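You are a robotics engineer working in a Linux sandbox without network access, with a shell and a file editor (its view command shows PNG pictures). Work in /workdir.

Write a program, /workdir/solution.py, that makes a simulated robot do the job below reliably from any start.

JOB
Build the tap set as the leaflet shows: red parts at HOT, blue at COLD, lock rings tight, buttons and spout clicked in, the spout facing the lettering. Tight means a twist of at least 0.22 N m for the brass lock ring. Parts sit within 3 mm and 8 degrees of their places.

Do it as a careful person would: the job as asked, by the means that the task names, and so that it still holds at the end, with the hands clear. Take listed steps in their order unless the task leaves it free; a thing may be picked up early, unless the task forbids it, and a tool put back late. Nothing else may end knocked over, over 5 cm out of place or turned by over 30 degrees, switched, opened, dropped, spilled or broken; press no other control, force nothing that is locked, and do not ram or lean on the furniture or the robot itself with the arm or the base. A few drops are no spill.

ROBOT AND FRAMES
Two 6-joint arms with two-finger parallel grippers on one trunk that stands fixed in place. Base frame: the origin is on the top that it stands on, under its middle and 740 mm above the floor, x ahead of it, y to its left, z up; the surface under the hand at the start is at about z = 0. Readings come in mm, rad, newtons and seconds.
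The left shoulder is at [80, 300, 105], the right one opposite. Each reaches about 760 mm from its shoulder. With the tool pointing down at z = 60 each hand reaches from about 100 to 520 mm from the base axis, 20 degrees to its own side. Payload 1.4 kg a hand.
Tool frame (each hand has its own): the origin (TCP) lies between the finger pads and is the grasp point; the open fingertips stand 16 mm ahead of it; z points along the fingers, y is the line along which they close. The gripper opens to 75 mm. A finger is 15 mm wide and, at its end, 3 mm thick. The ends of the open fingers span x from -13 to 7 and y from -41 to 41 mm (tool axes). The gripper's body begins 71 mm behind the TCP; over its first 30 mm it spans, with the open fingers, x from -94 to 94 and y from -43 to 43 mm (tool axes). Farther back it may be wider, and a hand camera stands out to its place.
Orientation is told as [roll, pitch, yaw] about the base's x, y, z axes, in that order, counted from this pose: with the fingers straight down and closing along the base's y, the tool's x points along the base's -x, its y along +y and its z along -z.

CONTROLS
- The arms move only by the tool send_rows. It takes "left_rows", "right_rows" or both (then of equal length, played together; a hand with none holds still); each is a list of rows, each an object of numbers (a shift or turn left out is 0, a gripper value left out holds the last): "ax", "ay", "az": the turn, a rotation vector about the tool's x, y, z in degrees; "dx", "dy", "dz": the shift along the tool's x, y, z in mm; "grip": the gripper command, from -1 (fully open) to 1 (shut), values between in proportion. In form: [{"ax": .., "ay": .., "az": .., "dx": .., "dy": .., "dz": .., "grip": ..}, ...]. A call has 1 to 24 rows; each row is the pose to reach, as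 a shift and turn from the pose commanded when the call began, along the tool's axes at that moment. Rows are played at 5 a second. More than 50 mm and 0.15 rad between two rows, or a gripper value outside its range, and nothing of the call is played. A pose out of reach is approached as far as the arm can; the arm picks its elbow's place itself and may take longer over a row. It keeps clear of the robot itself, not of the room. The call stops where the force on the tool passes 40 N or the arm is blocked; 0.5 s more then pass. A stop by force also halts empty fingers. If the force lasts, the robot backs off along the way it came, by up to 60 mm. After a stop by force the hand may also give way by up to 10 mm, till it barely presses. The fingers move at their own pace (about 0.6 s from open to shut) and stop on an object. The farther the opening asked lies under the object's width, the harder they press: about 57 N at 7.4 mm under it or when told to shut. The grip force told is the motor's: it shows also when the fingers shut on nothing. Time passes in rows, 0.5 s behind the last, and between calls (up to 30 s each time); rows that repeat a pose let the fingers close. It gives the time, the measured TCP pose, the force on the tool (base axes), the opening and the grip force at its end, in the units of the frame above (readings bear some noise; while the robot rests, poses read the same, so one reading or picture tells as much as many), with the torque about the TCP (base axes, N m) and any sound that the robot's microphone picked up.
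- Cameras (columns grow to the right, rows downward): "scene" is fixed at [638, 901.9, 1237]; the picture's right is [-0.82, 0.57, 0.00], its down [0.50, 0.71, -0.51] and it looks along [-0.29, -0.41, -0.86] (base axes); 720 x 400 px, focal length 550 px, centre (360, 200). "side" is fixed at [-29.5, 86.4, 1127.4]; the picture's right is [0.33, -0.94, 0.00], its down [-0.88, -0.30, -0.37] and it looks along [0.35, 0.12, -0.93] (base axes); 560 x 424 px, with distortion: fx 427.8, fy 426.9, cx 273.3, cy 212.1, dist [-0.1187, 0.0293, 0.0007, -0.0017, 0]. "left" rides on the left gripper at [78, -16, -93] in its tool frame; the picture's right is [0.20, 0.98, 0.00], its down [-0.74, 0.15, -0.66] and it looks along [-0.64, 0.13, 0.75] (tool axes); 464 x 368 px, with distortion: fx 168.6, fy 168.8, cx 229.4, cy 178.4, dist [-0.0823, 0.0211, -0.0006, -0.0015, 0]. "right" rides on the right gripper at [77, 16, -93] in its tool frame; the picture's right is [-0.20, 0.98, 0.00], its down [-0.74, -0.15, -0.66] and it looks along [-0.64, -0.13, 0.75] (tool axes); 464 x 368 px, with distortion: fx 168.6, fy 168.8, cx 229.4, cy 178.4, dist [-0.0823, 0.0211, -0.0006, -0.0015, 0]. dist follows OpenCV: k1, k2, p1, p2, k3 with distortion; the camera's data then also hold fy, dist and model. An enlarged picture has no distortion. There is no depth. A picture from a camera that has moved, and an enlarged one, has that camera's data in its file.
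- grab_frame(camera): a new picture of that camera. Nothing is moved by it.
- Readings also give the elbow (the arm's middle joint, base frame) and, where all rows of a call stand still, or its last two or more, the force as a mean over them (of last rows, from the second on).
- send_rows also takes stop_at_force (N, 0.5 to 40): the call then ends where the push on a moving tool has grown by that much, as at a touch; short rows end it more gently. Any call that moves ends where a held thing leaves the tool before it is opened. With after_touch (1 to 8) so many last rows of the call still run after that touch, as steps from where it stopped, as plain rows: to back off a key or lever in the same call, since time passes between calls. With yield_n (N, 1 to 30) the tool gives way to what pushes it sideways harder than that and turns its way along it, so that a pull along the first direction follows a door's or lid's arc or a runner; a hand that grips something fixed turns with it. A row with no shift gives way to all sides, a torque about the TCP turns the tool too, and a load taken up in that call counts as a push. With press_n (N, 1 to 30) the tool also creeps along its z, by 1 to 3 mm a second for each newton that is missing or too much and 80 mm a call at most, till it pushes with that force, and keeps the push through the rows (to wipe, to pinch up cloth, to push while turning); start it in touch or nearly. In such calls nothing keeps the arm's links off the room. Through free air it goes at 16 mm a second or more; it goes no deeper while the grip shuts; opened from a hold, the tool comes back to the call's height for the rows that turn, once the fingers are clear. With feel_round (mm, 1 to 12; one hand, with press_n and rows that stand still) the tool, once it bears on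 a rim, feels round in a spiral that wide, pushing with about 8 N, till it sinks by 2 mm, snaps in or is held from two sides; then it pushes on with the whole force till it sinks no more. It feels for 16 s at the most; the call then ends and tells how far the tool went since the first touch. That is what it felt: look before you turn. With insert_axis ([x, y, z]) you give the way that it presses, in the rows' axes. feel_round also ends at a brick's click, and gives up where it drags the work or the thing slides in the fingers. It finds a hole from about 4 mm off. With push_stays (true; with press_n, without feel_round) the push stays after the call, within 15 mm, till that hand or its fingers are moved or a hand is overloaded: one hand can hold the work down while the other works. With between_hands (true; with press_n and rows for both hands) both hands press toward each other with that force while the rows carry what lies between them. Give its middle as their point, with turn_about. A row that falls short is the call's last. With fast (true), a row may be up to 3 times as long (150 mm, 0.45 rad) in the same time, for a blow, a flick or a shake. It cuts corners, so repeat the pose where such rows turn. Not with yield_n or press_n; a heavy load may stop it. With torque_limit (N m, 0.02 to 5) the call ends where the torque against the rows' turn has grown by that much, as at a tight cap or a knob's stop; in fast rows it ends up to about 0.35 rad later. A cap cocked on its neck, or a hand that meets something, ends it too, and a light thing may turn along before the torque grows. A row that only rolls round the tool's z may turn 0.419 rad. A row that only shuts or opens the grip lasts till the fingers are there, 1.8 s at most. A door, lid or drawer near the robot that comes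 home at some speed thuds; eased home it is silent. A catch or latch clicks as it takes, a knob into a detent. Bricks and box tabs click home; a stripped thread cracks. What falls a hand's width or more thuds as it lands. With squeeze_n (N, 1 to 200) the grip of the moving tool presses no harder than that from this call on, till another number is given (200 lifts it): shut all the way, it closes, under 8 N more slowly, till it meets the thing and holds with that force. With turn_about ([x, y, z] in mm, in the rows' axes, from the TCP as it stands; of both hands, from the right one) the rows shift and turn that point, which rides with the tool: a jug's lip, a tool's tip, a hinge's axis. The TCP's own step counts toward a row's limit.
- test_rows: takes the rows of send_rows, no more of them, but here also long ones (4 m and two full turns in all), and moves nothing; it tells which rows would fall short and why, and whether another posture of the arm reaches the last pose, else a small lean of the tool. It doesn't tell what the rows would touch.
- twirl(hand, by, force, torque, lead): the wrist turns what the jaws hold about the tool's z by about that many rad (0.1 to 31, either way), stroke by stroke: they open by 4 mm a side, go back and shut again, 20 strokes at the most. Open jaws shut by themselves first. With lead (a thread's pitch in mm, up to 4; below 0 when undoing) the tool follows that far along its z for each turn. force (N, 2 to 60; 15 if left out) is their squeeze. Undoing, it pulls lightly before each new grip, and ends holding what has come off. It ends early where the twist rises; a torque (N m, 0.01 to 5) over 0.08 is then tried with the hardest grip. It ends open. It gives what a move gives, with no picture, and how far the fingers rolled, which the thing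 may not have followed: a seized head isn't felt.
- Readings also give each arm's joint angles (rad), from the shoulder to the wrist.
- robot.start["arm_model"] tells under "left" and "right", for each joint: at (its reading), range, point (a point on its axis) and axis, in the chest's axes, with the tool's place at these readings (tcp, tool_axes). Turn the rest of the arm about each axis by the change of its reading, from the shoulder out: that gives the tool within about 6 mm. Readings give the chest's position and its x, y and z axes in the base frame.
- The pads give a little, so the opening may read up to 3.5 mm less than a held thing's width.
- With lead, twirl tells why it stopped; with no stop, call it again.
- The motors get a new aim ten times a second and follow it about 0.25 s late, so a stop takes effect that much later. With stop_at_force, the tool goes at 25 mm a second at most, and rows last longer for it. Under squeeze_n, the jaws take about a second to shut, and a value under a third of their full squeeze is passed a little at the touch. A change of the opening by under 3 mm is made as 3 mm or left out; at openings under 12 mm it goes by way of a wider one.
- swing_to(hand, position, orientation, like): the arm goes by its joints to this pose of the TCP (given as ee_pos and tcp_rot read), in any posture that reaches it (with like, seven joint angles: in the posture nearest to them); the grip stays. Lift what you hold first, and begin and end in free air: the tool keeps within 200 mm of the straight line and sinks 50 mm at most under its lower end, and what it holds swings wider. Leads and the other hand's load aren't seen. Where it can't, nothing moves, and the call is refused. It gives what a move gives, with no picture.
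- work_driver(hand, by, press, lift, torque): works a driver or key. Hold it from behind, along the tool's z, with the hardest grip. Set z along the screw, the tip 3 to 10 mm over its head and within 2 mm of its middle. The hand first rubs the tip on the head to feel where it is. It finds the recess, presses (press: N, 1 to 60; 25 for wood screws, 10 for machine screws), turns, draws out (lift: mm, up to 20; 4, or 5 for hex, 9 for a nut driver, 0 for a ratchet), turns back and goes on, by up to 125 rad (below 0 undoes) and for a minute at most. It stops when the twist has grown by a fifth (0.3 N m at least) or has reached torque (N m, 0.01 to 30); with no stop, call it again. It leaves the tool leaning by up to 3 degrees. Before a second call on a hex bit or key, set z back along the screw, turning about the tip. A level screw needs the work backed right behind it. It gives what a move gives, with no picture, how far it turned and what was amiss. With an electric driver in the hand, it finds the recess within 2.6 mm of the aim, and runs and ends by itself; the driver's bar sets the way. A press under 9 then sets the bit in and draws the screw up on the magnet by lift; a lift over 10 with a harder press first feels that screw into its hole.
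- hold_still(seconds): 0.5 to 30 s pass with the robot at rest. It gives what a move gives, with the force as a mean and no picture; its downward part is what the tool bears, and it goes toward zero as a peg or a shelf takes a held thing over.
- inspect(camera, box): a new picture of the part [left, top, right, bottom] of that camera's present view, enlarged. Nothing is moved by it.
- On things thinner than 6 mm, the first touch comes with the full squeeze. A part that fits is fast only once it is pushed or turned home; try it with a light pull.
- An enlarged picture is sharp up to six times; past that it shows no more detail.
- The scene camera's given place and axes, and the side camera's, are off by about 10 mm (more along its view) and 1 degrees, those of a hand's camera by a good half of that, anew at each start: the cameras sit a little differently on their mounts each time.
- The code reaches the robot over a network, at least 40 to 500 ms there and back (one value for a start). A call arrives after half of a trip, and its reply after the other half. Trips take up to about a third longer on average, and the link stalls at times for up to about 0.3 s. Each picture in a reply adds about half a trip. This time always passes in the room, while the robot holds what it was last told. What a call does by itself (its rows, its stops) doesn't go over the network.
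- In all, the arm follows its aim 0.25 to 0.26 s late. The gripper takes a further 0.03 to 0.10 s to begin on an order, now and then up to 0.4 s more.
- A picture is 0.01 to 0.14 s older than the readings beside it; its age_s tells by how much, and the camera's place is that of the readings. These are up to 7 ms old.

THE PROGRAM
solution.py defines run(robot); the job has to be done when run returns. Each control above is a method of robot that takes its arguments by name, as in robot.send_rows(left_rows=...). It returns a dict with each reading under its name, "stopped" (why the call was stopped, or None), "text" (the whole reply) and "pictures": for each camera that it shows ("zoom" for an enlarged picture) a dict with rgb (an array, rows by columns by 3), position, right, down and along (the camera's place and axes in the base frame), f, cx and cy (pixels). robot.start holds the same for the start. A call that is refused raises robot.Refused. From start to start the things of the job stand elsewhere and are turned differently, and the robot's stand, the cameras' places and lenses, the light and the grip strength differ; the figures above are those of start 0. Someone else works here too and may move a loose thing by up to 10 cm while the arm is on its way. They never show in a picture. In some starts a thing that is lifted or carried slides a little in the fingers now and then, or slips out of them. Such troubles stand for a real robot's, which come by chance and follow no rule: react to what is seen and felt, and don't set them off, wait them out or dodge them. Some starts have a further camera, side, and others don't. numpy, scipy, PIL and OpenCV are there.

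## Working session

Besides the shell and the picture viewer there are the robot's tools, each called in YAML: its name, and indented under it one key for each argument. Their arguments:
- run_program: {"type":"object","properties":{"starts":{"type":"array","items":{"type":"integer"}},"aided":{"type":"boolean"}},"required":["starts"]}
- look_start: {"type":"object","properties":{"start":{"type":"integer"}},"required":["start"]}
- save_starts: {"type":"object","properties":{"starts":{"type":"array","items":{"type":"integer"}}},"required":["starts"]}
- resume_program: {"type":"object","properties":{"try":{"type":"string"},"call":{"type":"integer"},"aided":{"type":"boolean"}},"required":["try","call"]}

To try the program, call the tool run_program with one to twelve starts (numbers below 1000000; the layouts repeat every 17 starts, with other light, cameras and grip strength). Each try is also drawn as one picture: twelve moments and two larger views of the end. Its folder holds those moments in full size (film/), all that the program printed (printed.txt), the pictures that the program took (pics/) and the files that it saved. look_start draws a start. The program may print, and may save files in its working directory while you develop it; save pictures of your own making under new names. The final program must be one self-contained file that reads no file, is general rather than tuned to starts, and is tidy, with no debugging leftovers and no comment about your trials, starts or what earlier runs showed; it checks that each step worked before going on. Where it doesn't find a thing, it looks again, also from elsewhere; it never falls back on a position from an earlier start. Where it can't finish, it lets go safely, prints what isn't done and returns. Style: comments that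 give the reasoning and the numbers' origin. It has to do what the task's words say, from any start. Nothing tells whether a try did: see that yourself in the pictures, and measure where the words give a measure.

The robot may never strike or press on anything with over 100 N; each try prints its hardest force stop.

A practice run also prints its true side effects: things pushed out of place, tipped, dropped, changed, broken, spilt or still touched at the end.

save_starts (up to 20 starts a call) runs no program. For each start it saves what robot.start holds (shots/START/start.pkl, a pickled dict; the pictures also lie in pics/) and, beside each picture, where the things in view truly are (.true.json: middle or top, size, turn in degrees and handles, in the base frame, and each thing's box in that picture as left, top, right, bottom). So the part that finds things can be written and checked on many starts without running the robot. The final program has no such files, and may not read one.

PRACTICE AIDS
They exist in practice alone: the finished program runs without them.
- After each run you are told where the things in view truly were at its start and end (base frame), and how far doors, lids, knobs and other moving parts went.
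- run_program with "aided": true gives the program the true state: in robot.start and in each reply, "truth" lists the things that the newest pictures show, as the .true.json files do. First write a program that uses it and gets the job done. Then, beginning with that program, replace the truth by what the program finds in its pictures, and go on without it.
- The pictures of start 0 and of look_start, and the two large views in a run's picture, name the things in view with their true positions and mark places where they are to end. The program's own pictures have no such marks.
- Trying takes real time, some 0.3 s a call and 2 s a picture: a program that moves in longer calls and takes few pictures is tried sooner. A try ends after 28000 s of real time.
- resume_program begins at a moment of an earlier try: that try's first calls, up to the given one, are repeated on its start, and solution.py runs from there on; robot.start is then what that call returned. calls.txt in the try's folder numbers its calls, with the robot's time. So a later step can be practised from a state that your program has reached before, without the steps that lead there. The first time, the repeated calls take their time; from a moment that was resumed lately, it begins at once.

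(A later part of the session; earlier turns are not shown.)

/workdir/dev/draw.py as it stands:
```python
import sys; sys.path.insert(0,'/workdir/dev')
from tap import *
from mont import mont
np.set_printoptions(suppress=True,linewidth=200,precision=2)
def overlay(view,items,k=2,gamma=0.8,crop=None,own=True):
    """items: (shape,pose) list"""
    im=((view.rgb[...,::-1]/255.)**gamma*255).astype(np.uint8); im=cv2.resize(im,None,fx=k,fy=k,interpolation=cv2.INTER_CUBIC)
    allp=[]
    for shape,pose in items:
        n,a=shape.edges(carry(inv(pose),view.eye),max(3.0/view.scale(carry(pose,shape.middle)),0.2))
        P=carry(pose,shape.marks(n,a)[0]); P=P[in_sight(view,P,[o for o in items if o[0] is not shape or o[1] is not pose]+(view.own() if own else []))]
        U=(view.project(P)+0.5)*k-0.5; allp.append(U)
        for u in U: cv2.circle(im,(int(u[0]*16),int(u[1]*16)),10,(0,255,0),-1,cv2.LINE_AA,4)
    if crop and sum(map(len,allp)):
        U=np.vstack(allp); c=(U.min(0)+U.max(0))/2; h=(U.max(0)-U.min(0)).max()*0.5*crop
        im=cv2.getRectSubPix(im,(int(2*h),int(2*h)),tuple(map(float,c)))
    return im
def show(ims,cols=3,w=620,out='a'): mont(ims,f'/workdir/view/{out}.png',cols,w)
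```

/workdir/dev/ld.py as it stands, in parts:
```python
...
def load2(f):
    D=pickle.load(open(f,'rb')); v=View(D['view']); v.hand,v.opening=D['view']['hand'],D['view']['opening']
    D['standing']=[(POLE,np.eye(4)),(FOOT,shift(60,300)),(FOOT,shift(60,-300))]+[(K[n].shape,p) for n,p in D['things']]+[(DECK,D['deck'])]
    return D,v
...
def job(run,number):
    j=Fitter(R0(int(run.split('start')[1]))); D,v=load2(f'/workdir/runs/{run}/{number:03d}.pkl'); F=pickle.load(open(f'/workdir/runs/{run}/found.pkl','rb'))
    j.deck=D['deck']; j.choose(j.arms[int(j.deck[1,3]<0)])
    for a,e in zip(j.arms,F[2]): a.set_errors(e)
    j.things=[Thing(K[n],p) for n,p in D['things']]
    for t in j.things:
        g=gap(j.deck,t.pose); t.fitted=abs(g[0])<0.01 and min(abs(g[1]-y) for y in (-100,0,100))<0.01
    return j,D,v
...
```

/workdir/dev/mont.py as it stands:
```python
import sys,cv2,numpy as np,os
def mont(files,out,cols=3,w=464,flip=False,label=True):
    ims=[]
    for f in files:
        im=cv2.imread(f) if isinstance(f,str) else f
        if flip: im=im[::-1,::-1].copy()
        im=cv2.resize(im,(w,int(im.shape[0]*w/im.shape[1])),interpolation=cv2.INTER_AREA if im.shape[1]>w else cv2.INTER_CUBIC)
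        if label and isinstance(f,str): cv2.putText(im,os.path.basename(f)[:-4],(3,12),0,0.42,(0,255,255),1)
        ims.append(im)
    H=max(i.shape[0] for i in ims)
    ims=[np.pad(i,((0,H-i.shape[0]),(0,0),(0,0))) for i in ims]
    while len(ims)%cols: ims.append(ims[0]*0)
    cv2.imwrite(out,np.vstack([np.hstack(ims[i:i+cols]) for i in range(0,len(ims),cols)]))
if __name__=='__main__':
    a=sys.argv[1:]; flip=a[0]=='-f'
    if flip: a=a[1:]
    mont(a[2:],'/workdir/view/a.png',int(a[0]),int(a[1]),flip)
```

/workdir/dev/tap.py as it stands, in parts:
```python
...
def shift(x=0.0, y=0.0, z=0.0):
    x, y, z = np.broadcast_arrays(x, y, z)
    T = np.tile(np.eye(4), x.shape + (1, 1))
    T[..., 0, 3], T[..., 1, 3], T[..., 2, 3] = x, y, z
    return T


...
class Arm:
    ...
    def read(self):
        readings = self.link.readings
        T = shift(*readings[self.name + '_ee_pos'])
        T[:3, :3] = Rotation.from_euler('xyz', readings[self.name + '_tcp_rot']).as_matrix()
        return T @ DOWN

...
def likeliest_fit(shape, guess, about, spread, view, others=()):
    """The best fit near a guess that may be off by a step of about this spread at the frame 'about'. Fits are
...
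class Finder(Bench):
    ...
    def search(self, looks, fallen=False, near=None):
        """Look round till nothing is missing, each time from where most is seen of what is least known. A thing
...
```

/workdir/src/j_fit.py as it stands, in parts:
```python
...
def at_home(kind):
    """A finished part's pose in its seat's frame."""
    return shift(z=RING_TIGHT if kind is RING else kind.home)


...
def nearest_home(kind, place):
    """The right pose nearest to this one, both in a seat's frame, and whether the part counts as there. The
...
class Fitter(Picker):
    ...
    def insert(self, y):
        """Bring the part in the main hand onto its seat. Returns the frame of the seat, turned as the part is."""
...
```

run_program:
  starts: [5017,5012,6015,6032,6009,6026]
  aided: true

```text
start 5017: the program ran to its end; ended at 1200 s after 804 calls; force stops 0; side effects: none; picture: runs/081_start5017/film.png
truly, at the start (base frame, mm): red valve middle [414.0, -231.0, 38.0], turned 102.0 degrees; silver bell cover middle [412.0, -366.0, 19.0], turned 167.0 degrees; gold cross handle middle [357.0, -628.0, 11.0], turned -65.0 degrees; blue valve middle [547.0, -23.0, 38.0], turned 53.0 degrees; silver bell cover middle [209.0, -473.0, 19.0], turned -22.0 degrees; gold cross handle middle [325.0, -510.0, 11.0], turned 129.0 degrees; gold spout collar middle [439.0, 106.0, 7.0], turned 33.0 degrees; brass lock ring middle [158.0, 73.0, 8.0], turned 178.0 degrees; red button middle [121.0, -145.0, 6.0], turned -156.0 degrees; brass lock ring middle [329.0, 184.0, 8.0], turned -18.0 degrees; blue button middle [182.0, -374.0, 6.0], turned 32.0 degrees; silver spout middle [348.0, -60.0, 25.0], turned -60.0 degrees; valve block middle [252.0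, -11.0, 13.0], turned -86.0 degrees; tap set leaflet middle [591.0, -320.0, 133.0], turned -91.0 degrees
truly, at the end (base frame, mm): red valve middle [339.0, -200.0, 86.0], turned 91.0 degrees; silver bell cover middle [339.0, -200.0, 75.0], turned 81.0 degrees; gold cross handle middle [339.0, -400.0, 105.0], turned 0.0 degrees; blue valve middle [339.0, -400.0, 86.0], turned 0.0 degrees; silver bell cover middle [339.0, -401.0, 75.0], turned 2.0 degrees; gold cross handle middle [338.0, -200.0, 105.0], turned 90.0 degrees; gold spout collar middle [340.0, -300.0, 63.0], turned 8.0 degrees; brass lock ring middle [339.0, -200.0, 69.0], turned 32.0 degrees; red button middle [339.0, -200.0, 122.0], turned -165.0 degrees; brass lock ring middle [339.0, -400.0, 69.0], turned -96.0 degrees; blue button middle [339.0, -400.0, 122.0], turned 94.0 degrees; silver spout middle [302.0, -300.0, 116.0], turned -89.0 degrees; valve block middle [251.0, -11.0, 13.0], turned -86.0 degrees
spout: the spout does not sit at its place
The tap set is built.

start 5012: the program ran to its end; ended at 1626 s after 833 calls; force stops 0; side effects: none; picture: runs/081_start5012/film.png
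truly, at the start (base frame, mm): red valve middle [395.0, 135.0, 38.0], turned 14.0 degrees; silver bell cover middle [147.0, -241.0, 19.0], turned -5.0 degrees; gold cross handle middle [372.0, -517.0, 11.0], turned -38.0 degrees; blue valve middle [227.0, 195.0, 38.0], turned 139.0 degrees; silver bell cover middle [476.0, -424.0, 19.0], turned 40.0 degrees; gold cross handle middle [176.0, -457.0, 11.0], turned 90.0 degrees; gold spout collar middle [464.0, 167.0, 7.0], turned -94.0 degrees; brass lock ring middle [208.0, 269.0, 8.0], turned -139.0 degrees; red button middle [153.0, -20.0, 6.0], turned -17.0 degrees; brass lock ring middle [371.0, 217.0, 8.0], turned 81.0 degrees; blue button middle [223.0, -181.0, 6.0], turned -76.0 degrees; silver spout middle [425.0, 47.0, 18.0], turned -49.0 degrees; valve block middle [313.0, 75.0, 13.0], turned -83.0 degrees; tap set leaflet middle [594.0, -107.0, 133.0], turned -95.0 degrees
truly, at the end (base frame, mm): red valve middle [339.0, -100.0, 86.0], turned 0.0 degrees; silver bell cover middle [339.0, -100.0, 75.0], turned -60.0 degrees; gold cross handle middle [339.0, -300.0, 105.0], turned 0.0 degrees; blue valve middle [339.0, -300.0, 86.0], turned 0.0 degrees; silver bell cover middle [339.0, -300.0, 75.0], turned 56.0 degrees; gold cross handle middle [339.0, -100.0, 105.0], turned 180.0 degrees; gold spout collar middle [339.0, -199.0, 63.0], turned 171.0 degrees; brass lock ring middle [339.0, -300.0, 69.0], turned 138.0 degrees; red button middle [339.0, -100.0, 122.0], turned -62.0 degrees; brass lock ring middle [339.0, -100.0, 69.0], turned -166.0 degrees; blue button middle [339.0, -300.0, 122.0], turned -142.0 degrees; silver spout middle [302.0, -200.0, 116.0], turned -89.0 degrees; valve block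 middle [313.0, 75.0, 13.0], turned -83.0 degrees
The tap set is built.

start 6015: the program ran to its end; ended at 1454 s after 850 calls; force stops 0; side effects: none; picture: runs/081_start6015/film.png
truly, at the start (base frame, mm): red valve middle [395.0, 135.0, 38.0], turned 14.0 degrees; silver bell cover middle [147.0, -241.0, 19.0], turned -5.0 degrees; gold cross handle middle [372.0, -517.0, 11.0], turned -38.0 degrees; blue valve middle [227.0, 195.0, 38.0], turned 139.0 degrees; silver bell cover middle [476.0, -424.0, 19.0], turned 40.0 degrees; gold cross handle middle [176.0, -457.0, 11.0], turned 90.0 degrees; gold spout collar middle [464.0, 167.0, 7.0], turned -94.0 degrees; brass lock ring middle [208.0, 269.0, 8.0], turned -139.0 degrees; red button middle [153.0, -20.0, 6.0], turned -17.0 degrees; brass lock ring middle [371.0, 217.0, 8.0], turned 81.0 degrees; blue button middle [223.0, -181.0, 6.0], turned -76.0 degrees; silver spout middle [425.0, 47.0, 18.0], turned -49.0 degrees; valve block middle [313.0, 75.0, 13.0], turned -83.0 degrees; tap set leaflet middle [594.0, -107.0, 133.0], turned -95.0 degrees
truly, at the end (base frame, mm): red valve middle [339.0, -100.0, 86.0], turned 0.0 degrees; silver bell cover middle [338.0, -99.0, 75.0], turned -60.0 degrees; gold cross handle middle [339.0, -300.0, 105.0], turned 0.0 degrees; blue valve middle [339.0, -300.0, 86.0], turned 0.0 degrees; silver bell cover middle [339.0, -300.0, 75.0], turned 51.0 degrees; gold cross handle middle [339.0, -100.0, 105.0], turned 90.0 degrees; gold spout collar middle [338.0, -200.0, 63.0], turned 80.0 degrees; brass lock ring middle [339.0, -300.0, 69.0], turned -173.0 degrees; red button middle [339.0, -100.0, 122.0], turned -50.0 degrees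; brass lock ring middle [339.0, -100.0, 69.0], turned -16.0 degrees; blue button middle [339.0, -300.0, 122.0], turned -148.0 degrees; silver spout middle [302.0, -201.0, 116.0], turned -89.0 degrees; valve block middle [313.0, 75.0, 13.0], turned -83.0 degrees
The tap set is built.

start 6032: the program ran to its end; ended at 1503 s after 891 calls; force stops 0; side effects: none; picture: runs/081_start6032/film.png
truly, at the start (base frame, mm): red valve middle [395.0, 135.0, 38.0], turned 14.0 degrees; silver bell cover middle [147.0, -241.0, 19.0], turned -5.0 degrees; gold cross handle middle [372.0, -517.0, 11.0], turned -38.0 degrees; blue valve middle [227.0, 195.0, 38.0], turned 139.0 degrees; silver bell cover middle [476.0, -424.0, 19.0], turned 40.0 degrees; gold cross handle middle [176.0, -457.0, 11.0], turned 90.0 degrees; gold spout collar middle [464.0, 167.0, 7.0], turned -94.0 degrees; brass lock ring middle [208.0, 269.0, 8.0], turned -139.0 degrees; red button middle [153.0, -20.0, 6.0], turned -17.0 degrees; brass lock ring middle [371.0, 217.0, 8.0], turned 81.0 degrees; blue button middle [223.0, -181.0, 6.0], turned -76.0 degrees; silver spout middle [425.0, 47.0, 18.0], turned -49.0 degrees; valve block middle [313.0, 75.0, 13.0], turned -83.0 degrees; tap set leaflet middle [594.0, -107.0, 133.0], turned -95.0 degrees
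truly, at the end (base frame, mm): red valve middle [339.0, -101.0, 86.0], turned -1.0 degrees; silver bell cover middle [339.0, -100.0, 75.0], turned -57.0 degrees; gold cross handle middle [339.0, -300.0, 105.0], turned 0.0 degrees; blue valve middle [339.0, -300.0, 86.0], turned 0.0 degrees; silver bell cover middle [339.0, -300.0, 75.0], turned 56.0 degrees; gold cross handle middle [339.0, -100.0, 105.0], turned 90.0 degrees; gold spout collar middle [339.0, -200.0, 63.0], turned -140.0 degrees; brass lock ring middle [339.0, -300.0, 69.0], turned 178.0 degrees; red button middle [339.0, -101.0, 122.0], turned -46.0 degrees; brass lock ring middle [339.0, -100.0, 69.0], turned 15.0 degrees; blue button middle [339.0, -300.0, 122.0], turned -139.0 degrees; silver spout middle [302.0, -200.0, 116.0], turned -89.0 degrees; valve block middle [313.0, 75.0, 13.0], turned -83.0 degrees
lock ring: the lock ring is not where it was
The tap set is built.

start 6009: the program ran to its end; ended at 1402 s after 839 calls; force stops 0; side effects: none; picture: runs/081_start6009/film.png
truly, at the start (base frame, mm): red valve middle [480.0, 92.0, 38.0], turned 8.0 degrees; silver bell cover middle [220.0, -351.0, 19.0], turned 75.0 degrees; gold cross handle middle [225.0, -554.0, 11.0], turned 165.0 degrees; blue valve middle [425.0, -91.0, 38.0], turned 101.0 degrees; silver bell cover middle [440.0, -278.0, 19.0], turned -43.0 degrees; gold cross handle middle [405.0, -434.0, 11.0], turned -162.0 degrees; gold spout collar middle [225.0, 198.0, 7.0], turned 60.0 degrees; brass lock ring middle [380.0, 267.0, 8.0], turned -126.0 degrees; red button middle [145.0, -141.0, 6.0], turned 15.0 degrees; brass lock ring middle [477.0, 243.0, 8.0], turned -65.0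 degrees; blue button middle [220.0, -126.0, 6.0], turned -65.0 degrees; silver spout middle [602.0, 89.0, 14.0], turned -125.0 degrees; tap set leaflet middle [630.0, -243.0, 133.0], turned -101.0 degrees; valve block middle [344.0, 55.0, 13.0], turned -90.0 degrees
truly, at the end (base frame, mm): red valve middle [339.0, -100.0, 86.0], turned 0.0 degrees; silver bell cover middle [339.0, -300.0, 75.0], turned 152.0 degrees; gold cross handle middle [339.0, -300.0, 105.0], turned 180.0 degrees; blue valve middle [339.0, -300.0, 86.0], turned 90.0 degrees; silver bell cover middle [339.0, -100.0, 75.0], turned -102.0 degrees; gold cross handle middle [339.0, -100.0, 105.0], turned -90.0 degrees; gold spout collar middle [338.0, -200.0, 63.0], turned -7.0 degrees; brass lock ring middle [339.0, -100.0, 69.0], turned 77.0 degrees; red button middle [339.0, -100.0, 122.0], turned -105.0 degrees; brass lock ring middle [339.0, -300.0, 69.0], turned -130.0 degrees; blue button middle [339.0, -300.0, 122.0], turned -146.0 degrees; silver spout middle [302.0, -200.0, 116.0], turned -90.0 degrees; valve block middle [344.0, 55.0, 13.0], turned -90.0 degrees
bell cover: the bell cover is not where it was
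The tap set is built.

start 6026: the program ran to its end; ended at 1388 s after 858 calls; force stops 0; side effects: none; picture: runs/081_start6026/film.png
truly, at the start (base frame, mm): red valve middle [480.0, 92.0, 38.0], turned 8.0 degrees; silver bell cover middle [220.0, -351.0, 19.0], turned 75.0 degrees; gold cross handle middle [225.0, -554.0, 11.0], turned 165.0 degrees; blue valve middle [425.0, -91.0, 38.0], turned 101.0 degrees; silver bell cover middle [440.0, -278.0, 19.0], turned -43.0 degrees; gold cross handle middle [405.0, -434.0, 11.0], turned -162.0 degrees; gold spout collar middle [225.0, 198.0, 7.0], turned 60.0 degrees; brass lock ring middle [380.0, 267.0, 8.0], turned -126.0 degrees; brass lock ring middle [477.0, 243.0, 8.0], turned -65.0 degrees; blue button middle [220.0, -126.0, 6.0], turned -65.0 degrees; silver spout middle [602.0, 89.0, 14.0], turned -125.0 degrees; tap set leaflet middle [630.0, -243.0, 133.0], turned -101.0 degrees; valve block middle [344.0, 55.0, 13.0], turned -90.0 degrees
truly, at the end (base frame, mm): red valve middle [339.0, -100.0, 86.0], turned 1.0 degrees; silver bell cover middle [339.0, -300.0, 75.0], turned -170.0 degrees; gold cross handle middle [339.0, -301.0, 105.0], turned 180.0 degrees; blue valve middle [339.0, -301.0, 86.0], turned 88.0 degrees; silver bell cover middle [339.0, -101.0, 75.0], turned -55.0 degrees; gold cross handle middle [339.0, -100.0, 105.0], turned -90.0 degrees; gold spout collar middle [339.0, -200.0, 63.0], turned 15.0 degrees; brass lock ring middle [339.0, -100.0, 69.0], turned 157.0 degrees; red button middle [339.0, -100.0, 122.0], turned 80.0 degrees; brass lock ring middle [339.0, -300.0, 69.0], turned 129.0 degrees; blue button middle [339.0, -301.0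, 122.0], turned -146.0 degrees; silver spout middle [302.0, -200.0, 116.0], turned -91.0 degrees; valve block middle [344.0, 55.0, 13.0], turned -90.0 degrees
The tap set is built.
```

```bash
cd /workdir; for s in 5017 5012 6015 6032 6009 6026; do echo "=== $s"; sed -n '/STEP spout/,$p' runs/081_start$s/log.txt | grep -E "costs|grip|held|low|TROUBLE|move to|turn spout|confirm|press|>>" | cut -c1-170 | head -40; done
```

```text
=== 5017
1054 costs 106.53 147.78 inf
1054 grip right spout [349.62 -57.    26.12] lean 38.35 opening 37
1078 #164 held spout 0.66 [ 3.96  0.42  0.42 -0.77 -1.53  0.59] [-72.29 -75.19  69.87]
1093 #165 held spout 0.62 [ 0.92  0.07 -1.07 -0.79 -0.68  0.31] [-73.54 -75.69  70.3 ]
1104 low [ 2.23 -1.09 -5.83 -0.11 -0.47  0.36] [0. 0.]
1108 grip right spout [ 318.5  -262.91  112.6 ] lean 11.10 opening 37
1127 turn spout -59.48 -55.69 0.00 [ 0.71  0.2   0.65  0.26 -0.75  0.  ] [-0.39  0.   77.97]
1136 #169 held spout 0.64 [ 0.86 -0.26 -0.21 -0.31 -0.19  0.55] [ 9.22 -0.26 77.97]
1139 press 8 [ 0.  -0.1  7. ] [ 0.57  0.67 -7.76 -0.07  0.06 -0.01]
1140 press 13 [ 0.9 -0.4 12.2] [ 0.47  0.37 -8.06 -0.07  0.06 -0.12]
1141 >> send_rows {'heard': 'snap'}
1141 press 18 [-1.5 -0.5 15.1] [-0.44 -0.3  -9.19  0.04  0.29 -0.11]
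1142 press 23 [-0.8 -0.5 21.3] [-0.45 -0.09 -9.49  0.04  0.29 -0.11]
1160 TROUBLE the spout does not sit at its place
1185 confirm [-0.65 -0.66 -2.31 -0.17  0.87 -0.32]
=== 5012
1494 costs 98.93 inf inf
1494 grip right spout [426.99  47.83  18.11] lean 28.67 opening 37
1520 #160 held spout 0.57 [ 1.88  1.28  0.21  0.24 -0.7  -0.03] [-58.39 -70.82  78.86]
1535 #161 held spout 0.63 [-0.5   0.06  0.67  0.09  0.35  0.18] [-57.68 -70.57  78.48]
1551 low [ 0.88 -0.9  -6.34 -0.28 -0.19  0.25] [-0.  0.]
1556 grip right spout [ 299.52 -191.76  112.6 ] lean 11.10 opening 37
1577 turn spout -9.65 -8.15 0.00 [ 1.58 -0.23  1.26 -0.02 -0.76 -0.  ] [-0.39  0.   77.97]
1586 #165 held spout 0.63 [ 0.2  -0.22 -0.29 -0.42 -0.21  1.26] [10.14 -0.22 77.57]
1591 press 8 [1.9 1.1 8.2] [ 0.9   0.73 -7.25  0.04 -0.24 -0.04]
1592 press 13 [ 1.5  0.6 12.9] [ 0.99 -0.05 -7.75  0.04 -0.24 -0.27]
1594 >> send_rows {'heard': 'snap'}
1594 press 18 [-0.8 -1.7 16.7] [ 0.61 -0.09 -9.22 -0.06  0.05 -0.17]
1596 press 23 [-0.1  0.2 21.1] [ 0.3  -1.04 -9.71 -0.12  0.05 -0.24]
1605 confirm [ 0.86 -0.4  -0.19  0.07 -0.09  0.58]
=== 6015
1334 costs 93.08 inf inf
1334 grip right spout [427.32  47.28  18.2 ] lean 21.33 opening 37
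1358 #166 held spout 0.57 [ 2.67 -0.45  0.77  0.13 -0.89 -0.39] [-68.45 -70.9   64.79]
1372 #167 held spout 0.65 [-0.61  0.14 -0.91 -0.53  0.35  0.62] [-68.31 -71.77  65.45]
1387 low [-2.98  1.15 -5.76  0.17  0.6   0.24] [-0.  0.]
1391 grip right spout [ 309.2  -173.77  112.6 ] lean 11.10 opening 37
1410 turn spout -39.90 -41.32 0.00 [ 2.35  0.3  -0.85 -0.56 -0.22 -0.  ] [-0.39  0.   77.97]
1419 #171 held spout 0.62 [ 1.96 -0.46  0.3  -0.29 -0.35  1.28] [ 7.35 -0.46 77.49]
1423 press 8 [ 1.4 -0.7  8. ] [ 0.5  -0.17 -9.05 -0.17  0.03 -0.02]
1424 press 13 [ 1.1  0.8 11.9] [ 0.51 -0.56 -9.54 -0.16  0.09 -0.14]
1426 press 18 [-1.1 -0.6 13.9] [ 0.61 -0.33 -9.95 -0.28  0.09  0.02]
1427 >> send_rows {'heard': 'snap'}
1427 press 23 [-1.3 -2.8 18.3] [  0.38  -1.34 -11.33  -0.38   0.33  -0.11]
1428 press 28 [-2.  -2.4 21. ] [ -0.37  -1.74 -11.78  -0.53   0.74  -0.08]
1436 confirm [ 1.96 -0.71  1.19  0.01 -0.7   0.87]
=== 6032
1381 costs 103.58 186.96 inf
1381 grip right spout [425.53  47.13  18.12] lean 32.19 opening 37
1409 #160 held spout 0.57 [ 1.57 -1.14 -0.03 -0.78 -0.08  0.87] [-51.05 -59.42  92.8 ]
1422 #161 held spout 0.62 [ 0.01 -0.1  -0.03 -0.04  0.05 -0.04] [-51.09 -59.5   92.75]
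1436 low [-0.75 -1.   -7.48 -0.08  0.06  0.04] [0. 0.]
1441 grip right spout [ 301.87 -186.19  112.6 ] lean 11.10 opening 37
1459 turn spout -19.97 -18.90 0.00 [ 1.17  0.5   1.41  0.12 -0.52  0.  ] [-0.39  0.   77.97]
1466 #165 held spout 0.63 [ 0.42 -0.7  -0.01 -0.54  0.18  0.85] [ 8.9  -0.7  77.08]
1470 press 8 [2.  1.2 9.4] [ 0.64  0.12 -7.06 -0.01 -0.2  -0.02]
1471 press 13 [ 2.  -0.5 13.2] [ 0.54 -0.08 -7.56 -0.   -0.2  -0.02]
1472 >> send_rows {'heard': 'snap'}
1472 press 18 [-0.8 -0.8 16. ] [-0.15 -0.23 -9.12 -0.05  0.09 -0.03]
1473 press 23 [-2.7 -1.6 19.1] [-0.66  0.12 -9.6  -0.15  0.32  0.07]
1482 confirm [ 0.9   0.4   0.71  0.52 -0.32  0.22]
=== 6009
1269 costs 227.41 177.60 inf
1269 grip right spout [602.41  87.08  14.69] lean 28.96 opening 37
1300 #150 held spout 0.56 [ 1.58  1.81  1.67  0.43 -0.72  0.69] [ -47.21 -118.15   29.19]
1315 #151 held spout 0.57 [-0.53  0.52 -0.02  0.14  0.28  0.65] [ -46.9  -117.99   29.85]
1328 low [ 1.16  0.37 -5.61  0.25 -0.9  -0.05] [0. 0.]
1333 grip right spout [ 307.5 -172.2  112.6] lean 11.10 opening 37
1353 turn spout -40.06 -39.41 0.00 [ 1.52  0.65  0.24  0.13 -0.67  0.  ] [-0.39  0.   77.97]
1361 #155 held spout 0.64 [ 0.55 -0.07  0.63 -0.27  0.11  0.39] [ 8.58 -0.07 77.04]
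1364 press 8 [-0.7 -1.6  5.3] [-0.33 -0.55 -8.34 -0.22  0.18 -0.  ]
1366 press 13 [ 0.2  0.  10.7] [-0.2  -1.24 -9.15 -0.22  0.07 -0.06]
1367 press 18 [ 0.6  0.7 16.5] [-0.34 -1.54 -9.85 -0.22  0.01 -0.06]
1368 >> send_rows {'heard': 'snap'}
1368 press 23 [-0.8 -1.1 19.7] [ -0.44  -1.39 -11.29  -0.39   0.3   -0.08]
1370 press 28 [ 0.  -0.6 22.7] [ -1.01  -1.1  -12.08  -0.38   0.36   0.03]
1383 confirm [ 1.66  0.15  0.71 -0.17 -0.62  0.03]
=== 6026
1233 costs 214.89 167.22 inf
1233 grip right spout [599.48  87.6   14.39] lean 31.51 opening 37
1261 #147 held spout 0.60 [ 1.67  0.99  3.42 -1.42 -2.04  4.52] [78.58 68.8  54.13]
1276 #148 held spout 0.52 [-0.36  0.96 -1.12 -1.37 -0.69  2.65] [78.92 69.36 55.5 ]
1289 low [-0.93 -1.76 -6.69 -0.4  -0.03  0.24] [0. 0.]
1294 grip right spout [ 358.52 -164.25  112.6 ] lean 11.84 opening 37
1314 turn spout -119.78 -119.87 -41.92 [ 0.57 -0.07  0.64 -0.61 -1.02 -0.01] [ -6.68  -0.55 107.27]
1324 grip right spout [ 308.06 -172.36  112.6 ] lean 11.10 opening 37
1345 turn spout -41.82 -45.36 0.00 [ 1.59 -1.14  1.28  0.2  -0.54  0.  ] [-0.39  0.   77.97]
1354 #154 held spout 0.64 [-0.62  0.68 -0.12  0.73  0.28 -0.44] [ 9.72  0.68 77.57]
1358 press 8 [0.3 0.8 8. ] [ 1.37 -1.45 -7.65 -0.31 -0.19 -0.07]
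1359 press 13 [-2.5 -0.2  9.8] [ 1.5  -1.97 -8.47 -0.19 -0.31 -0.11]
1360 press 18 [-0.9  0.  15.1] [ 1.15 -1.65 -9.04 -0.3  -0.19 -0.01]
1362 >> send_rows {'heard': 'snap'}
1362 press 23 [-1.8 -0.8 18.5] [  0.86  -1.25 -10.33  -0.42  -0.19   0.03]
1363 press 28 [-0.6 -0.3 22.9] [ -0.27  -1.14 -11.79  -0.47  -0.02   0.14]
1371 confirm [ 2.41 -0.28  0.08  0.07 -1.   -0.47]
```

```bash
cd /workdir && for s in 5017 5012 6015 6032 6009 6026; do echo "=== $s"; grep -B1 -E "FOUND (bell|lock)" runs/081_start$s/log.txt | grep -v '^--' | cut -c1-120; grep -B6 -A3 "not where it was" runs/081_start$s/log.txt | cut -c1-160; done
```

```text
=== 5017
 127 #28 try lock ring 0.71 0.99 1.00 [156.  79.  -1.]
 127 FOUND lock ring [156.42  77.6    8.65]
 127 #30 try lock ring 0.62 0.98 1.00 [329. 192.  -1.]
 127 FOUND lock ring [328.66 190.11   8.41]
 146 #53 try bell cover 0.59 0.99 0.76 [ 209. -471.   -0.]
 146 FOUND bell cover [ 209.   -470.84   19.48]
 182 #89 try bell cover 0.64 1.00 0.55 [ 411. -363.   -0.]
 182 FOUND bell cover [ 411.3  -362.93   19.16]
=== 5012
 194 #29 try lock ring 0.61 0.98 1.00 [372. 223.  -4.]
 194 FOUND lock ring [371.03 217.76   8.29]
 194 #31 try lock ring 0.55 0.98 1.00 [207. 274.  -3.]
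 194 FOUND lock ring [207.81 270.13   8.37]
 220 #48 try bell cover 0.58 1.00 0.98 [ 477. -423.   -4.]
 220 FOUND bell cover [ 474.37 -421.7    20.17]
 242 #71 try bell cover 0.51 1.00 1.00 [ 147. -240.    3.]
 242 FOUND bell cover [ 145.6  -238.63   19.43]
=== 6015
 168 #30 try lock ring 0.61 0.99 1.00 [371. 222.  -4.]
 168 FOUND lock ring [369.74 217.11   8.24]
 168 #32 try lock ring 0.55 1.00 1.00 [205. 274.  -4.]
 168 FOUND lock ring [206.58 268.97   8.31]
 191 #52 try bell cover 0.55 1.00 0.94 [ 479. -424.   -5.]
 191 FOUND bell cover [ 475.86 -422.22   20.13]
 209 #82 try bell cover 0.51 1.00 1.00 [ 148. -242.    3.]
 209 FOUND bell cover [ 147.25 -240.62   19.49]
=== 6032
 164 #30 try lock ring 0.62 0.98 1.00 [370. 221.  -4.]
 164 FOUND lock ring [369.42 216.42   8.23]
 164 #32 try lock ring 0.55 1.00 1.00 [205. 273.  -3.]
 164 FOUND lock ring [206.22 268.24   8.39]
 185 #47 try bell cover 0.57 1.00 0.92 [ 479. -424.   -5.]
 185 FOUND bell cover [ 475.51 -422.67   20.22]
 212 #74 try bell cover 0.60 1.00 1.00 [ 148. -240.    3.]
 212 FOUND bell cover [ 147.86 -242.18   19.14]
 393 #93 try lock ring 0.64 0.99 1.00 [451. 267.  -2.]
 393 FOUND lock ring [449.81 268.08   8.4 ]
 363 STEP lock ring 100.00
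 363 costs inf 50.07 inf
 363 move to [161.46  40.95   0.  ] 0.00
 363 grip left lock ring [369.42 216.42   8.23] lean 0.75 opening 52
 372 spare 125.80
 381 #90 seen lock ring 0.01 [  7.64 -12.87  -5.84  -0.     0.01   0.46]
 381 TROUBLE the lock ring is not where it was
 393 #91 scan left [285. 372. 294.] cpu 56
 393 #92 seed left [285. 372. 294.] cpu 56
 393 #93 try lock ring 0.64 0.99 1.00 [451. 267.  -2.]
=== 6009
 154 #27 try lock ring 0.68 0.99 1.00 [478. 248.  -5.]
 154 FOUND lock ring [475.7  242.38   8.12]
 154 #29 try lock ring 0.64 0.99 1.00 [381. 272.  -5.]
 154 FOUND lock ring [379.56 265.86   8.15]
 183 #53 try bell cover 0.63 1.00 1.00 [ 439. -276.    0.]
 183 FOUND bell cover [ 438.87 -275.84   19.21]
 183 #57 try bell cover 0.59 1.00 1.00 [ 219. -351.   -1.]
 183 FOUND bell cover [ 219.18 -349.49   19.5 ]
 874 #103 try bell cover 0.59 1.00 1.00 [ 470. -207.    0.]
 874 FOUND bell cover [ 470.1  -207.19   19.06]
 856 confirm [ 0.25  0.28 -0.41 -0.06 -0.24  0.85]
 856 STEP bell cover 100.00
 856 costs 15.44 inf inf
 856 grip right bell cover [ 438.87 -275.84   19.21] lean 0.45 opening 61
 860 spare 176.62
 864 #100 seen bell cover 0.03 [12.02 15.02  6.18 -0.05  0.01  1.36]
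 864 TROUBLE the bell cover is not where it was
 874 #101 scan right [ 319. -179.  280.] cpu 85
 874 #102 seed right [ 319. -179.  280.] cpu 85
 874 #103 try bell cover 0.59 1.00 1.00 [ 470. -207.    0.]
=== 6026
 159 #29 try lock ring 0.67 0.98 1.00 [478. 250.  -2.]
 159 FOUND lock ring [475.93 246.29   8.21]
 159 #31 try lock ring 0.66 0.98 1.00 [380. 273.  -2.]
 159 FOUND lock ring [378.85 270.35   8.21]
 178 #50 try bell cover 0.64 1.00 0.87 [ 438. -278.   -1.]
 178 FOUND bell cover [ 437.54 -277.03   19.2 ]
 215 #68 try bell cover 0.58 1.00 1.00 [ 219. -349.    0.]
 215 FOUND bell cover [ 219.83 -351.03   21.37]
```

```bash
cd /workdir && sed -n '/^1142 press/,$p' runs/081_start5017/log.txt | cut -c1-170; ls runs/081_start5017/17*_on.jpg runs/081_start5017/18*_on.jpg; python3 dev/mont.py 3 520 $(ls runs/081_start5017/17*_on.jpg runs/081_start5017/18*_on.jpg | head -6)
```

```text
1142 press 23 [-0.8 -0.5 21.3] [-0.45 -0.09 -9.49  0.04  0.29 -0.11]
1149 #170 seat seat 0.69 [-0.72  0.74  1.86 -0.    0.1   0.15]
1149 #171 on spout 0.60 [-1.61  0.61 -6.91  0.9   2.67 -0.35]
1154 #172 seat seat 0.68 [-0.51 -1.06  1.31 -0.05  0.07 -0.03]
1154 #173 on spout 0.63 [-2.82  1.05 -5.3   0.37  2.58 -0.45]
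1160 #174 seat seat 0.69 [-0.31 -0.02  1.64 -0.03  0.08  0.08]
1160 #175 on spout 0.66 [-0.03  0.03 -4.19 -0.4   1.04  0.63]
1160 TROUBLE the spout does not sit at its place
1170 #176 seat seat 0.68 [-0.31 -0.12  1.94  0.04  0.05  0.07]
1170 #177 on spout 0.62 [-0.5   0.84 -8.37  0.15  2.51  0.66]
1175 #178 seat seat 0.71 [ 1.2  -0.55 -0.12  0.05  0.11 -0.24]
1175 #179 on spout 0.61 [-0.23 -0.59 -4.17  0.41  1.15 -1.27]
1180 #180 seat seat 0.69 [-0.33 -0.45  1.43 -0.03  0.11 -0.06]
1180 #181 on spout 0.63 [ 1.58  0.91 -1.46  0.41  0.04 -0.46]
1180 STEP spout 0.00
1185 #182 seat seat 0.72 [-0.14  0.25  1.11 -0.05  0.07  0.2 ]
1185 #183 on spout 0.63 [-0.65 -0.67 -2.31 -0.17  0.87  0.02]
1185 confirm [-0.65 -0.66 -2.31 -0.17  0.87 -0.32]
1190 #184 seat seat 0.56 [-0.88  0.39 -0.01  0.24  0.04  0.05]
1190 #185 on cross handle 0.61 [-1.13  0.13  0.79  0.45 -1.73  0.57]
1190 askew 0.51
1195 #186 seat seat 0.62 [-0.02 -0.95 -0.47 -0.02 -0.02 -0.01]
1195 #187 on cross handle 0.61 [ 0.63  0.89  1.1  -1.43  0.05  0.01]
1195 askew 0.02
END 134.809636013
runs/081_start5017/171_on.jpg
runs/081_start5017/173_on.jpg
runs/081_start5017/175_on.jpg
runs/081_start5017/177_on.jpg
runs/081_start5017/179_on.jpg
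runs/081_start5017/181_on.jpg
runs/081_start5017/183_on.jpg
runs/081_start5017/185_on.jpg
runs/081_start5017/187_on.jpg
```

View /workdir/view/a.png

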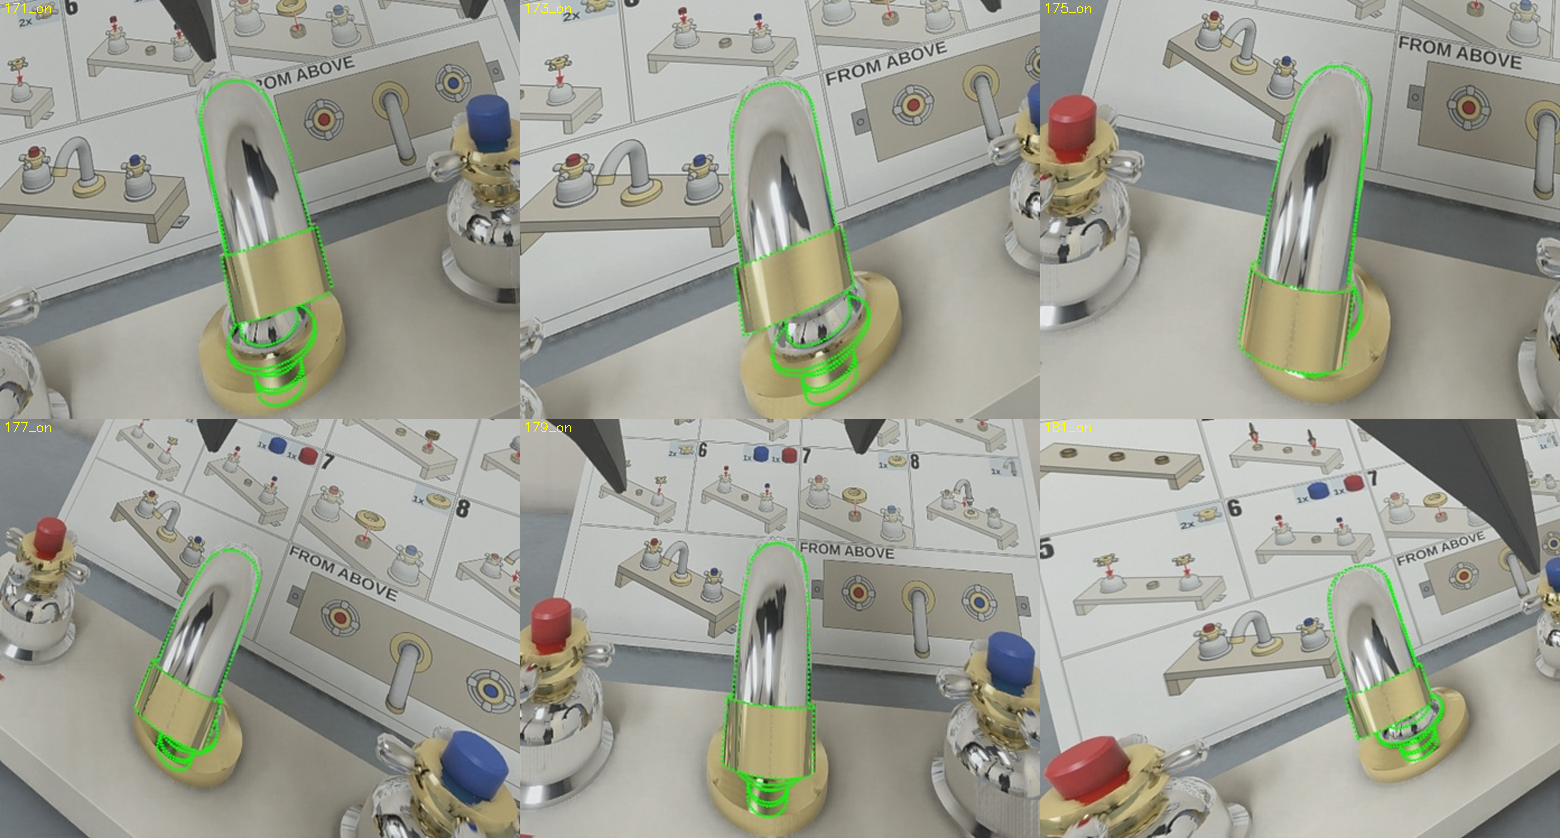

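```bash
cd /workdir && cat > dev/sp_conf.py <<'EOF'
import sys,pickle,re,glob
sys.path.insert(0,'/workdir/dev')
from ld import *
runs=sys.argv[1:]
for run in runs:
    L=open(f'/workdir/runs/{run}/log.txt').read().split('\n')
    i=next(k for k,l in enumerate(L) if 'STEP spout' in l)
    s=next((k for k in range(i,len(L)) if "'snap'" in L[k]),None)
    if s is None: continue
    for l in L[s:]:
        m=re.search(r'#(\d+) on spout',l)
        if not m: continue
        n=int(m.group(1)); j,D,v=job(run,n); F,_=load2(f'/workdir/runs/{run}/{n-1:03d}.pkl')
        v.arm=j.main
        guess=D['guess']; deepest=at_home(SPOUT); turned=guess@inv(deepest); frame=F['pose']
        others=[(DECK,frame)]+[(t.shape,t.pose) for t in j.things if t.fitted and t.kind is not SPOUT]
        out=''
        for play in 2,0.1:
            g,spread=shift(z=play/2)@turned@deepest,np.array([0.5,0.5,play,2.5,2.5,4])
            fit=likeliest_fit(SPOUT.shape,g,turned@shift(z=8),spread,v,others)
            place=inv(frame)@fit.pose
            out+=' | q %.2f %s %s'%(fit.quality,gap(deepest,place).round(1),nearest_home(SPOUT,place)[1] and place[2,3]>deepest[2,3]-4)
        print(run,n,out,flush=True)
EOF
python3 dev/sp_conf.py 081_start5017 081_start5012 081_start6026 081_start6009 081_start6015 2>&1 | tail -20
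```

```text
081_start5017 171  | q 0.52 [ 4.2 -1.2 -0.8  0.4 -3.6 -1.1] False | q 0.59 [ 3.   0.6 -0.1  0.3 -1.   0.4] False
081_start5017 173  | q 0.63 [-2.7  1.  -5.3  0.3  2.6 -0.2] False | q 0.62 [ 3.1  1.1 -0.   0.2 -0.8  0.1] False
081_start5017 175  | q 0.66 [-0.2  0.  -4.2 -0.4  1.1  0.8] False | q 0.62 [ 2.3 -0.1 -0.  -0.4 -0.9  0.9] True
081_start5017 177  | q 0.63 [-0.4  0.8 -8.3  0.1  2.5  0.9] False | q 0.62 [ 1.8  0.   0.  -0.5 -0.8  1.1] True
081_start5017 179  | q 0.60 [-0.5 -0.  -3.5  0.6  1.  -0.3] True | q 0.56 [-0.1  0.1  0.1 -0.3 -0.2  0.9] True
081_start5017 181  | q 0.64 [ 1.5  0.9 -1.4  0.4  0.  -0.1] True | q 0.61 [ 2.4  0.9  0.   0.4 -0.7 -0.1] False
081_start5017 183  | q 0.62 [-0.8 -0.6 -2.6 -0.1  1.  -0.3] True | q 0.65 [ 0.4 -0.3 -0.1 -0.  -0.1 -0.1] True
081_start5012 167  | q 0.62 [ 3.1  0.   0.2  0.3 -0.9  0.5] False | q 0.62 [ 3.2 -0.2  0.2  0.1 -0.9  0.5] False
081_start6026 156  | q 0.62 [ 0.7 -0.6  0.2 -0.2 -0.4 -0.5] True | q 0.63 [ 2.5 -0.3  0.1  0.1 -1.  -0.5] True
081_start6009 157  | q 0.65 [-0.1  0.7 -6.8  0.4  1.6 -0.2] False | q 0.64 [ 2.2  0.   0.2 -0.1 -0.9  0.2] True
081_start6009 159  | q 0.64 [ 1.7  0.2  0.7 -0.2 -0.6  0. ] True | q 0.63 [ 2.   0.2  0.2 -0.2 -0.6 -0. ] True
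081_start6015 173  | q 0.68 [ 2.  -0.7  1.2  0.  -0.7  0.9] True | q 0.64 [ 2.1  1.7  0.2  1.  -0.4  1.4] False
```

```bash
cd /workdir && python3 - <<'EOF'
import glob,re,os,collections
import numpy as np
Q=collections.defaultdict(list); low=[]
for d in sorted(glob.glob('runs/0[5-8]*_start*')):
    if not os.path.exists(d+'/log.txt') or int(d[5:8])<57: continue
    L=open(d+'/log.txt').read().split('\n')
    for i,l in enumerate(L):
        if 'FOUND' in l:
            m=re.search(r'#(\d+) try ([a-z ]+) ([\d.]+) ([\d.]+) ([\d.]+)',L[i-1])
            if not m: continue
            q=float(m.group(3)); Q[m.group(2)].append(q)
            if q<0.50:
                nxt=next((x for x in L[i:] if re.search(r'#\d+ seen '+m.group(2),x)),'')
                low.append((q,d[5:],L[i-1].strip(),nxt.strip()[:60]))
for k,v in Q.items(): print(k,len(v),np.percentile(v,[0,1,5,50]).round(2))
for r in sorted(low): print(*r,sep=' | ')
EOF
grep -n "try .*bell" runs/081_start5017/log.txt
```

```text
cross handle 157 [0.47 0.49 0.53 0.61]
bell cover 152 [0.48 0.51 0.53 0.6 ]
block 78 [0.61 0.62 0.63 0.75]
spout 80 [0.51 0.51 0.53 0.63]
collar 74 [0.63 0.63 0.65 0.71]
lock ring 162 [0.43 0.52 0.58 0.64]
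red button 72 [0.48 0.48 0.5  0.69]
blue valve 72 [0.57 0.59 0.62 0.67]
red valve 72 [0.62 0.62 0.65 0.68]
blue button 84 [0.47 0.51 0.53 0.68]
0.43 | 057_start2055 | 656 #115 try lock ring 0.43 0.84 0.96 [373.  99.  24.] | 672 #116 seen lock ring 0.46 [-4.75  2.02 -4.6  -0.17 -0.57 
0.47 | 067_start3012 | 1133 #334 try cross handle 0.47 0.95 1.00 [45. 77.  1.] | 1140 #335 seen cross handle 0.46 [-0.29  2.15 -1.07 -0.42  0
0.47 | 076_start3045 | 163 #63 try blue button 0.47 1.00 1.00 [ 182. -370.    1.] | 939 #150 seen blue button 0.72 [-0.41  0.11  2.65 -0.65  0.4
0.48 | 062_start2106 | 219 #73 try red button 0.48 1.00 1.00 [ 121. -126.    0.] | 1133 #143 seen red button 0.71 [-1.18 -0.33  2.4   0.42  0.4
0.48 | 076_start3043 | 718 #97 try bell cover 0.48 1.00 1.00 [201. 205.   0.] | 729 #98 seen bell cover 0.49 [-1.93 -0.13 -1.85 -0.19  0.27 
0.48 | 076_start3048 | 218 #54 try red button 0.48 1.00 1.00 [ 209. -193.    0.] | 1065 #114 seen red button 0.71 [ 0.33 -0.84  1.78  0.25  0.1
0.48 | 078_start4027 | 250 #68 try red button 0.48 1.00 1.00 [ 122. -126.   -0.] | 1141 #127 seen red button 0.73 [-0.78 -0.14  2.37  0.48  0.5
0.49 | 066_start3004 | 169 #48 try cross handle 0.49 0.91 1.00 [ 407. -643.    3.] | 909 #106 seen cross handle 0.62 [ 0.83  3.    1.89  0.6  -0.
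0.49 | 078_start4024 | 161 #47 try cross handle 0.49 0.91 1.00 [ 408. -642.    3.] | 855 #98 seen cross handle 0.64 [-1.11  3.43  2.26  0.73 -0.1
30: 127 #21 try bell cover 0.17 0.93 1.00 [329. -83.   6.]
49: 127 #34 try bell cover 0.06 1.00 0.97 [29. 72.  1.]
51: 127 #36 try bell cover 0.04 1.00 1.00 [ 62. 172.  -4.]
53: 127 #38 try bell cover 0.05 1.00 0.94 [ -13. -119.   -6.]
55: 127 #40 try bell cover 0.09 1.00 1.00 [   6. -228.   11.]
57: 127 #42 try bell cover 0.00 1.00 1.00 [ 39. 137.  -1.]
59: 127 #44 try bell cover 0.07 1.00 0.97 [32. 70.  2.]
61: 127 #46 try bell cover 0.05 1.00 0.96 [   6. -236.    1.]
71: 146 #53 try bell cover 0.59 0.99 0.76 [ 209. -471.   -0.]
82: 160 #61 try bell cover 0.07 1.00 0.97 [   9. -374.    4.]
87: 160 #65 try bell cover 0.01 1.00 0.73 [ 255. -309.   -2.]
89: 160 #67 try bell cover 0.14 1.00 0.77 [  56. -374.   -4.]
91: 160 #69 try bell cover 0.00 1.00 0.77 [  94. -554.    1.]
93: 160 #71 try bell cover 0.03 1.00 0.98 [   6. -399.    2.]
95: 160 #73 try bell cover 0.03 1.00 0.96 [ 174. -640.    0.]
97: 160 #75 try bell cover 0.04 1.00 0.87 [   0. -376.   -3.]
99: 160 #77 try bell cover 0.23 1.00 0.15 [ 617. -551.   -3.]
102: 172 #80 try bell cover 0.02 1.00 0.76 [ 74. 105.  -3.]
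104: 172 #82 try bell cover 0.18 0.48 0.70 [442. 103.  -7.]
106: 172 #84 try bell cover 0.09 0.64 1.00 [324. 178.  -3.]
108: 172 #86 try bell cover 0.17 0.73 0.41 [145.  61.   0.]
111: 182 #89 try bell cover 0.64 1.00 0.55 [ 411. -363.   -0.]
```

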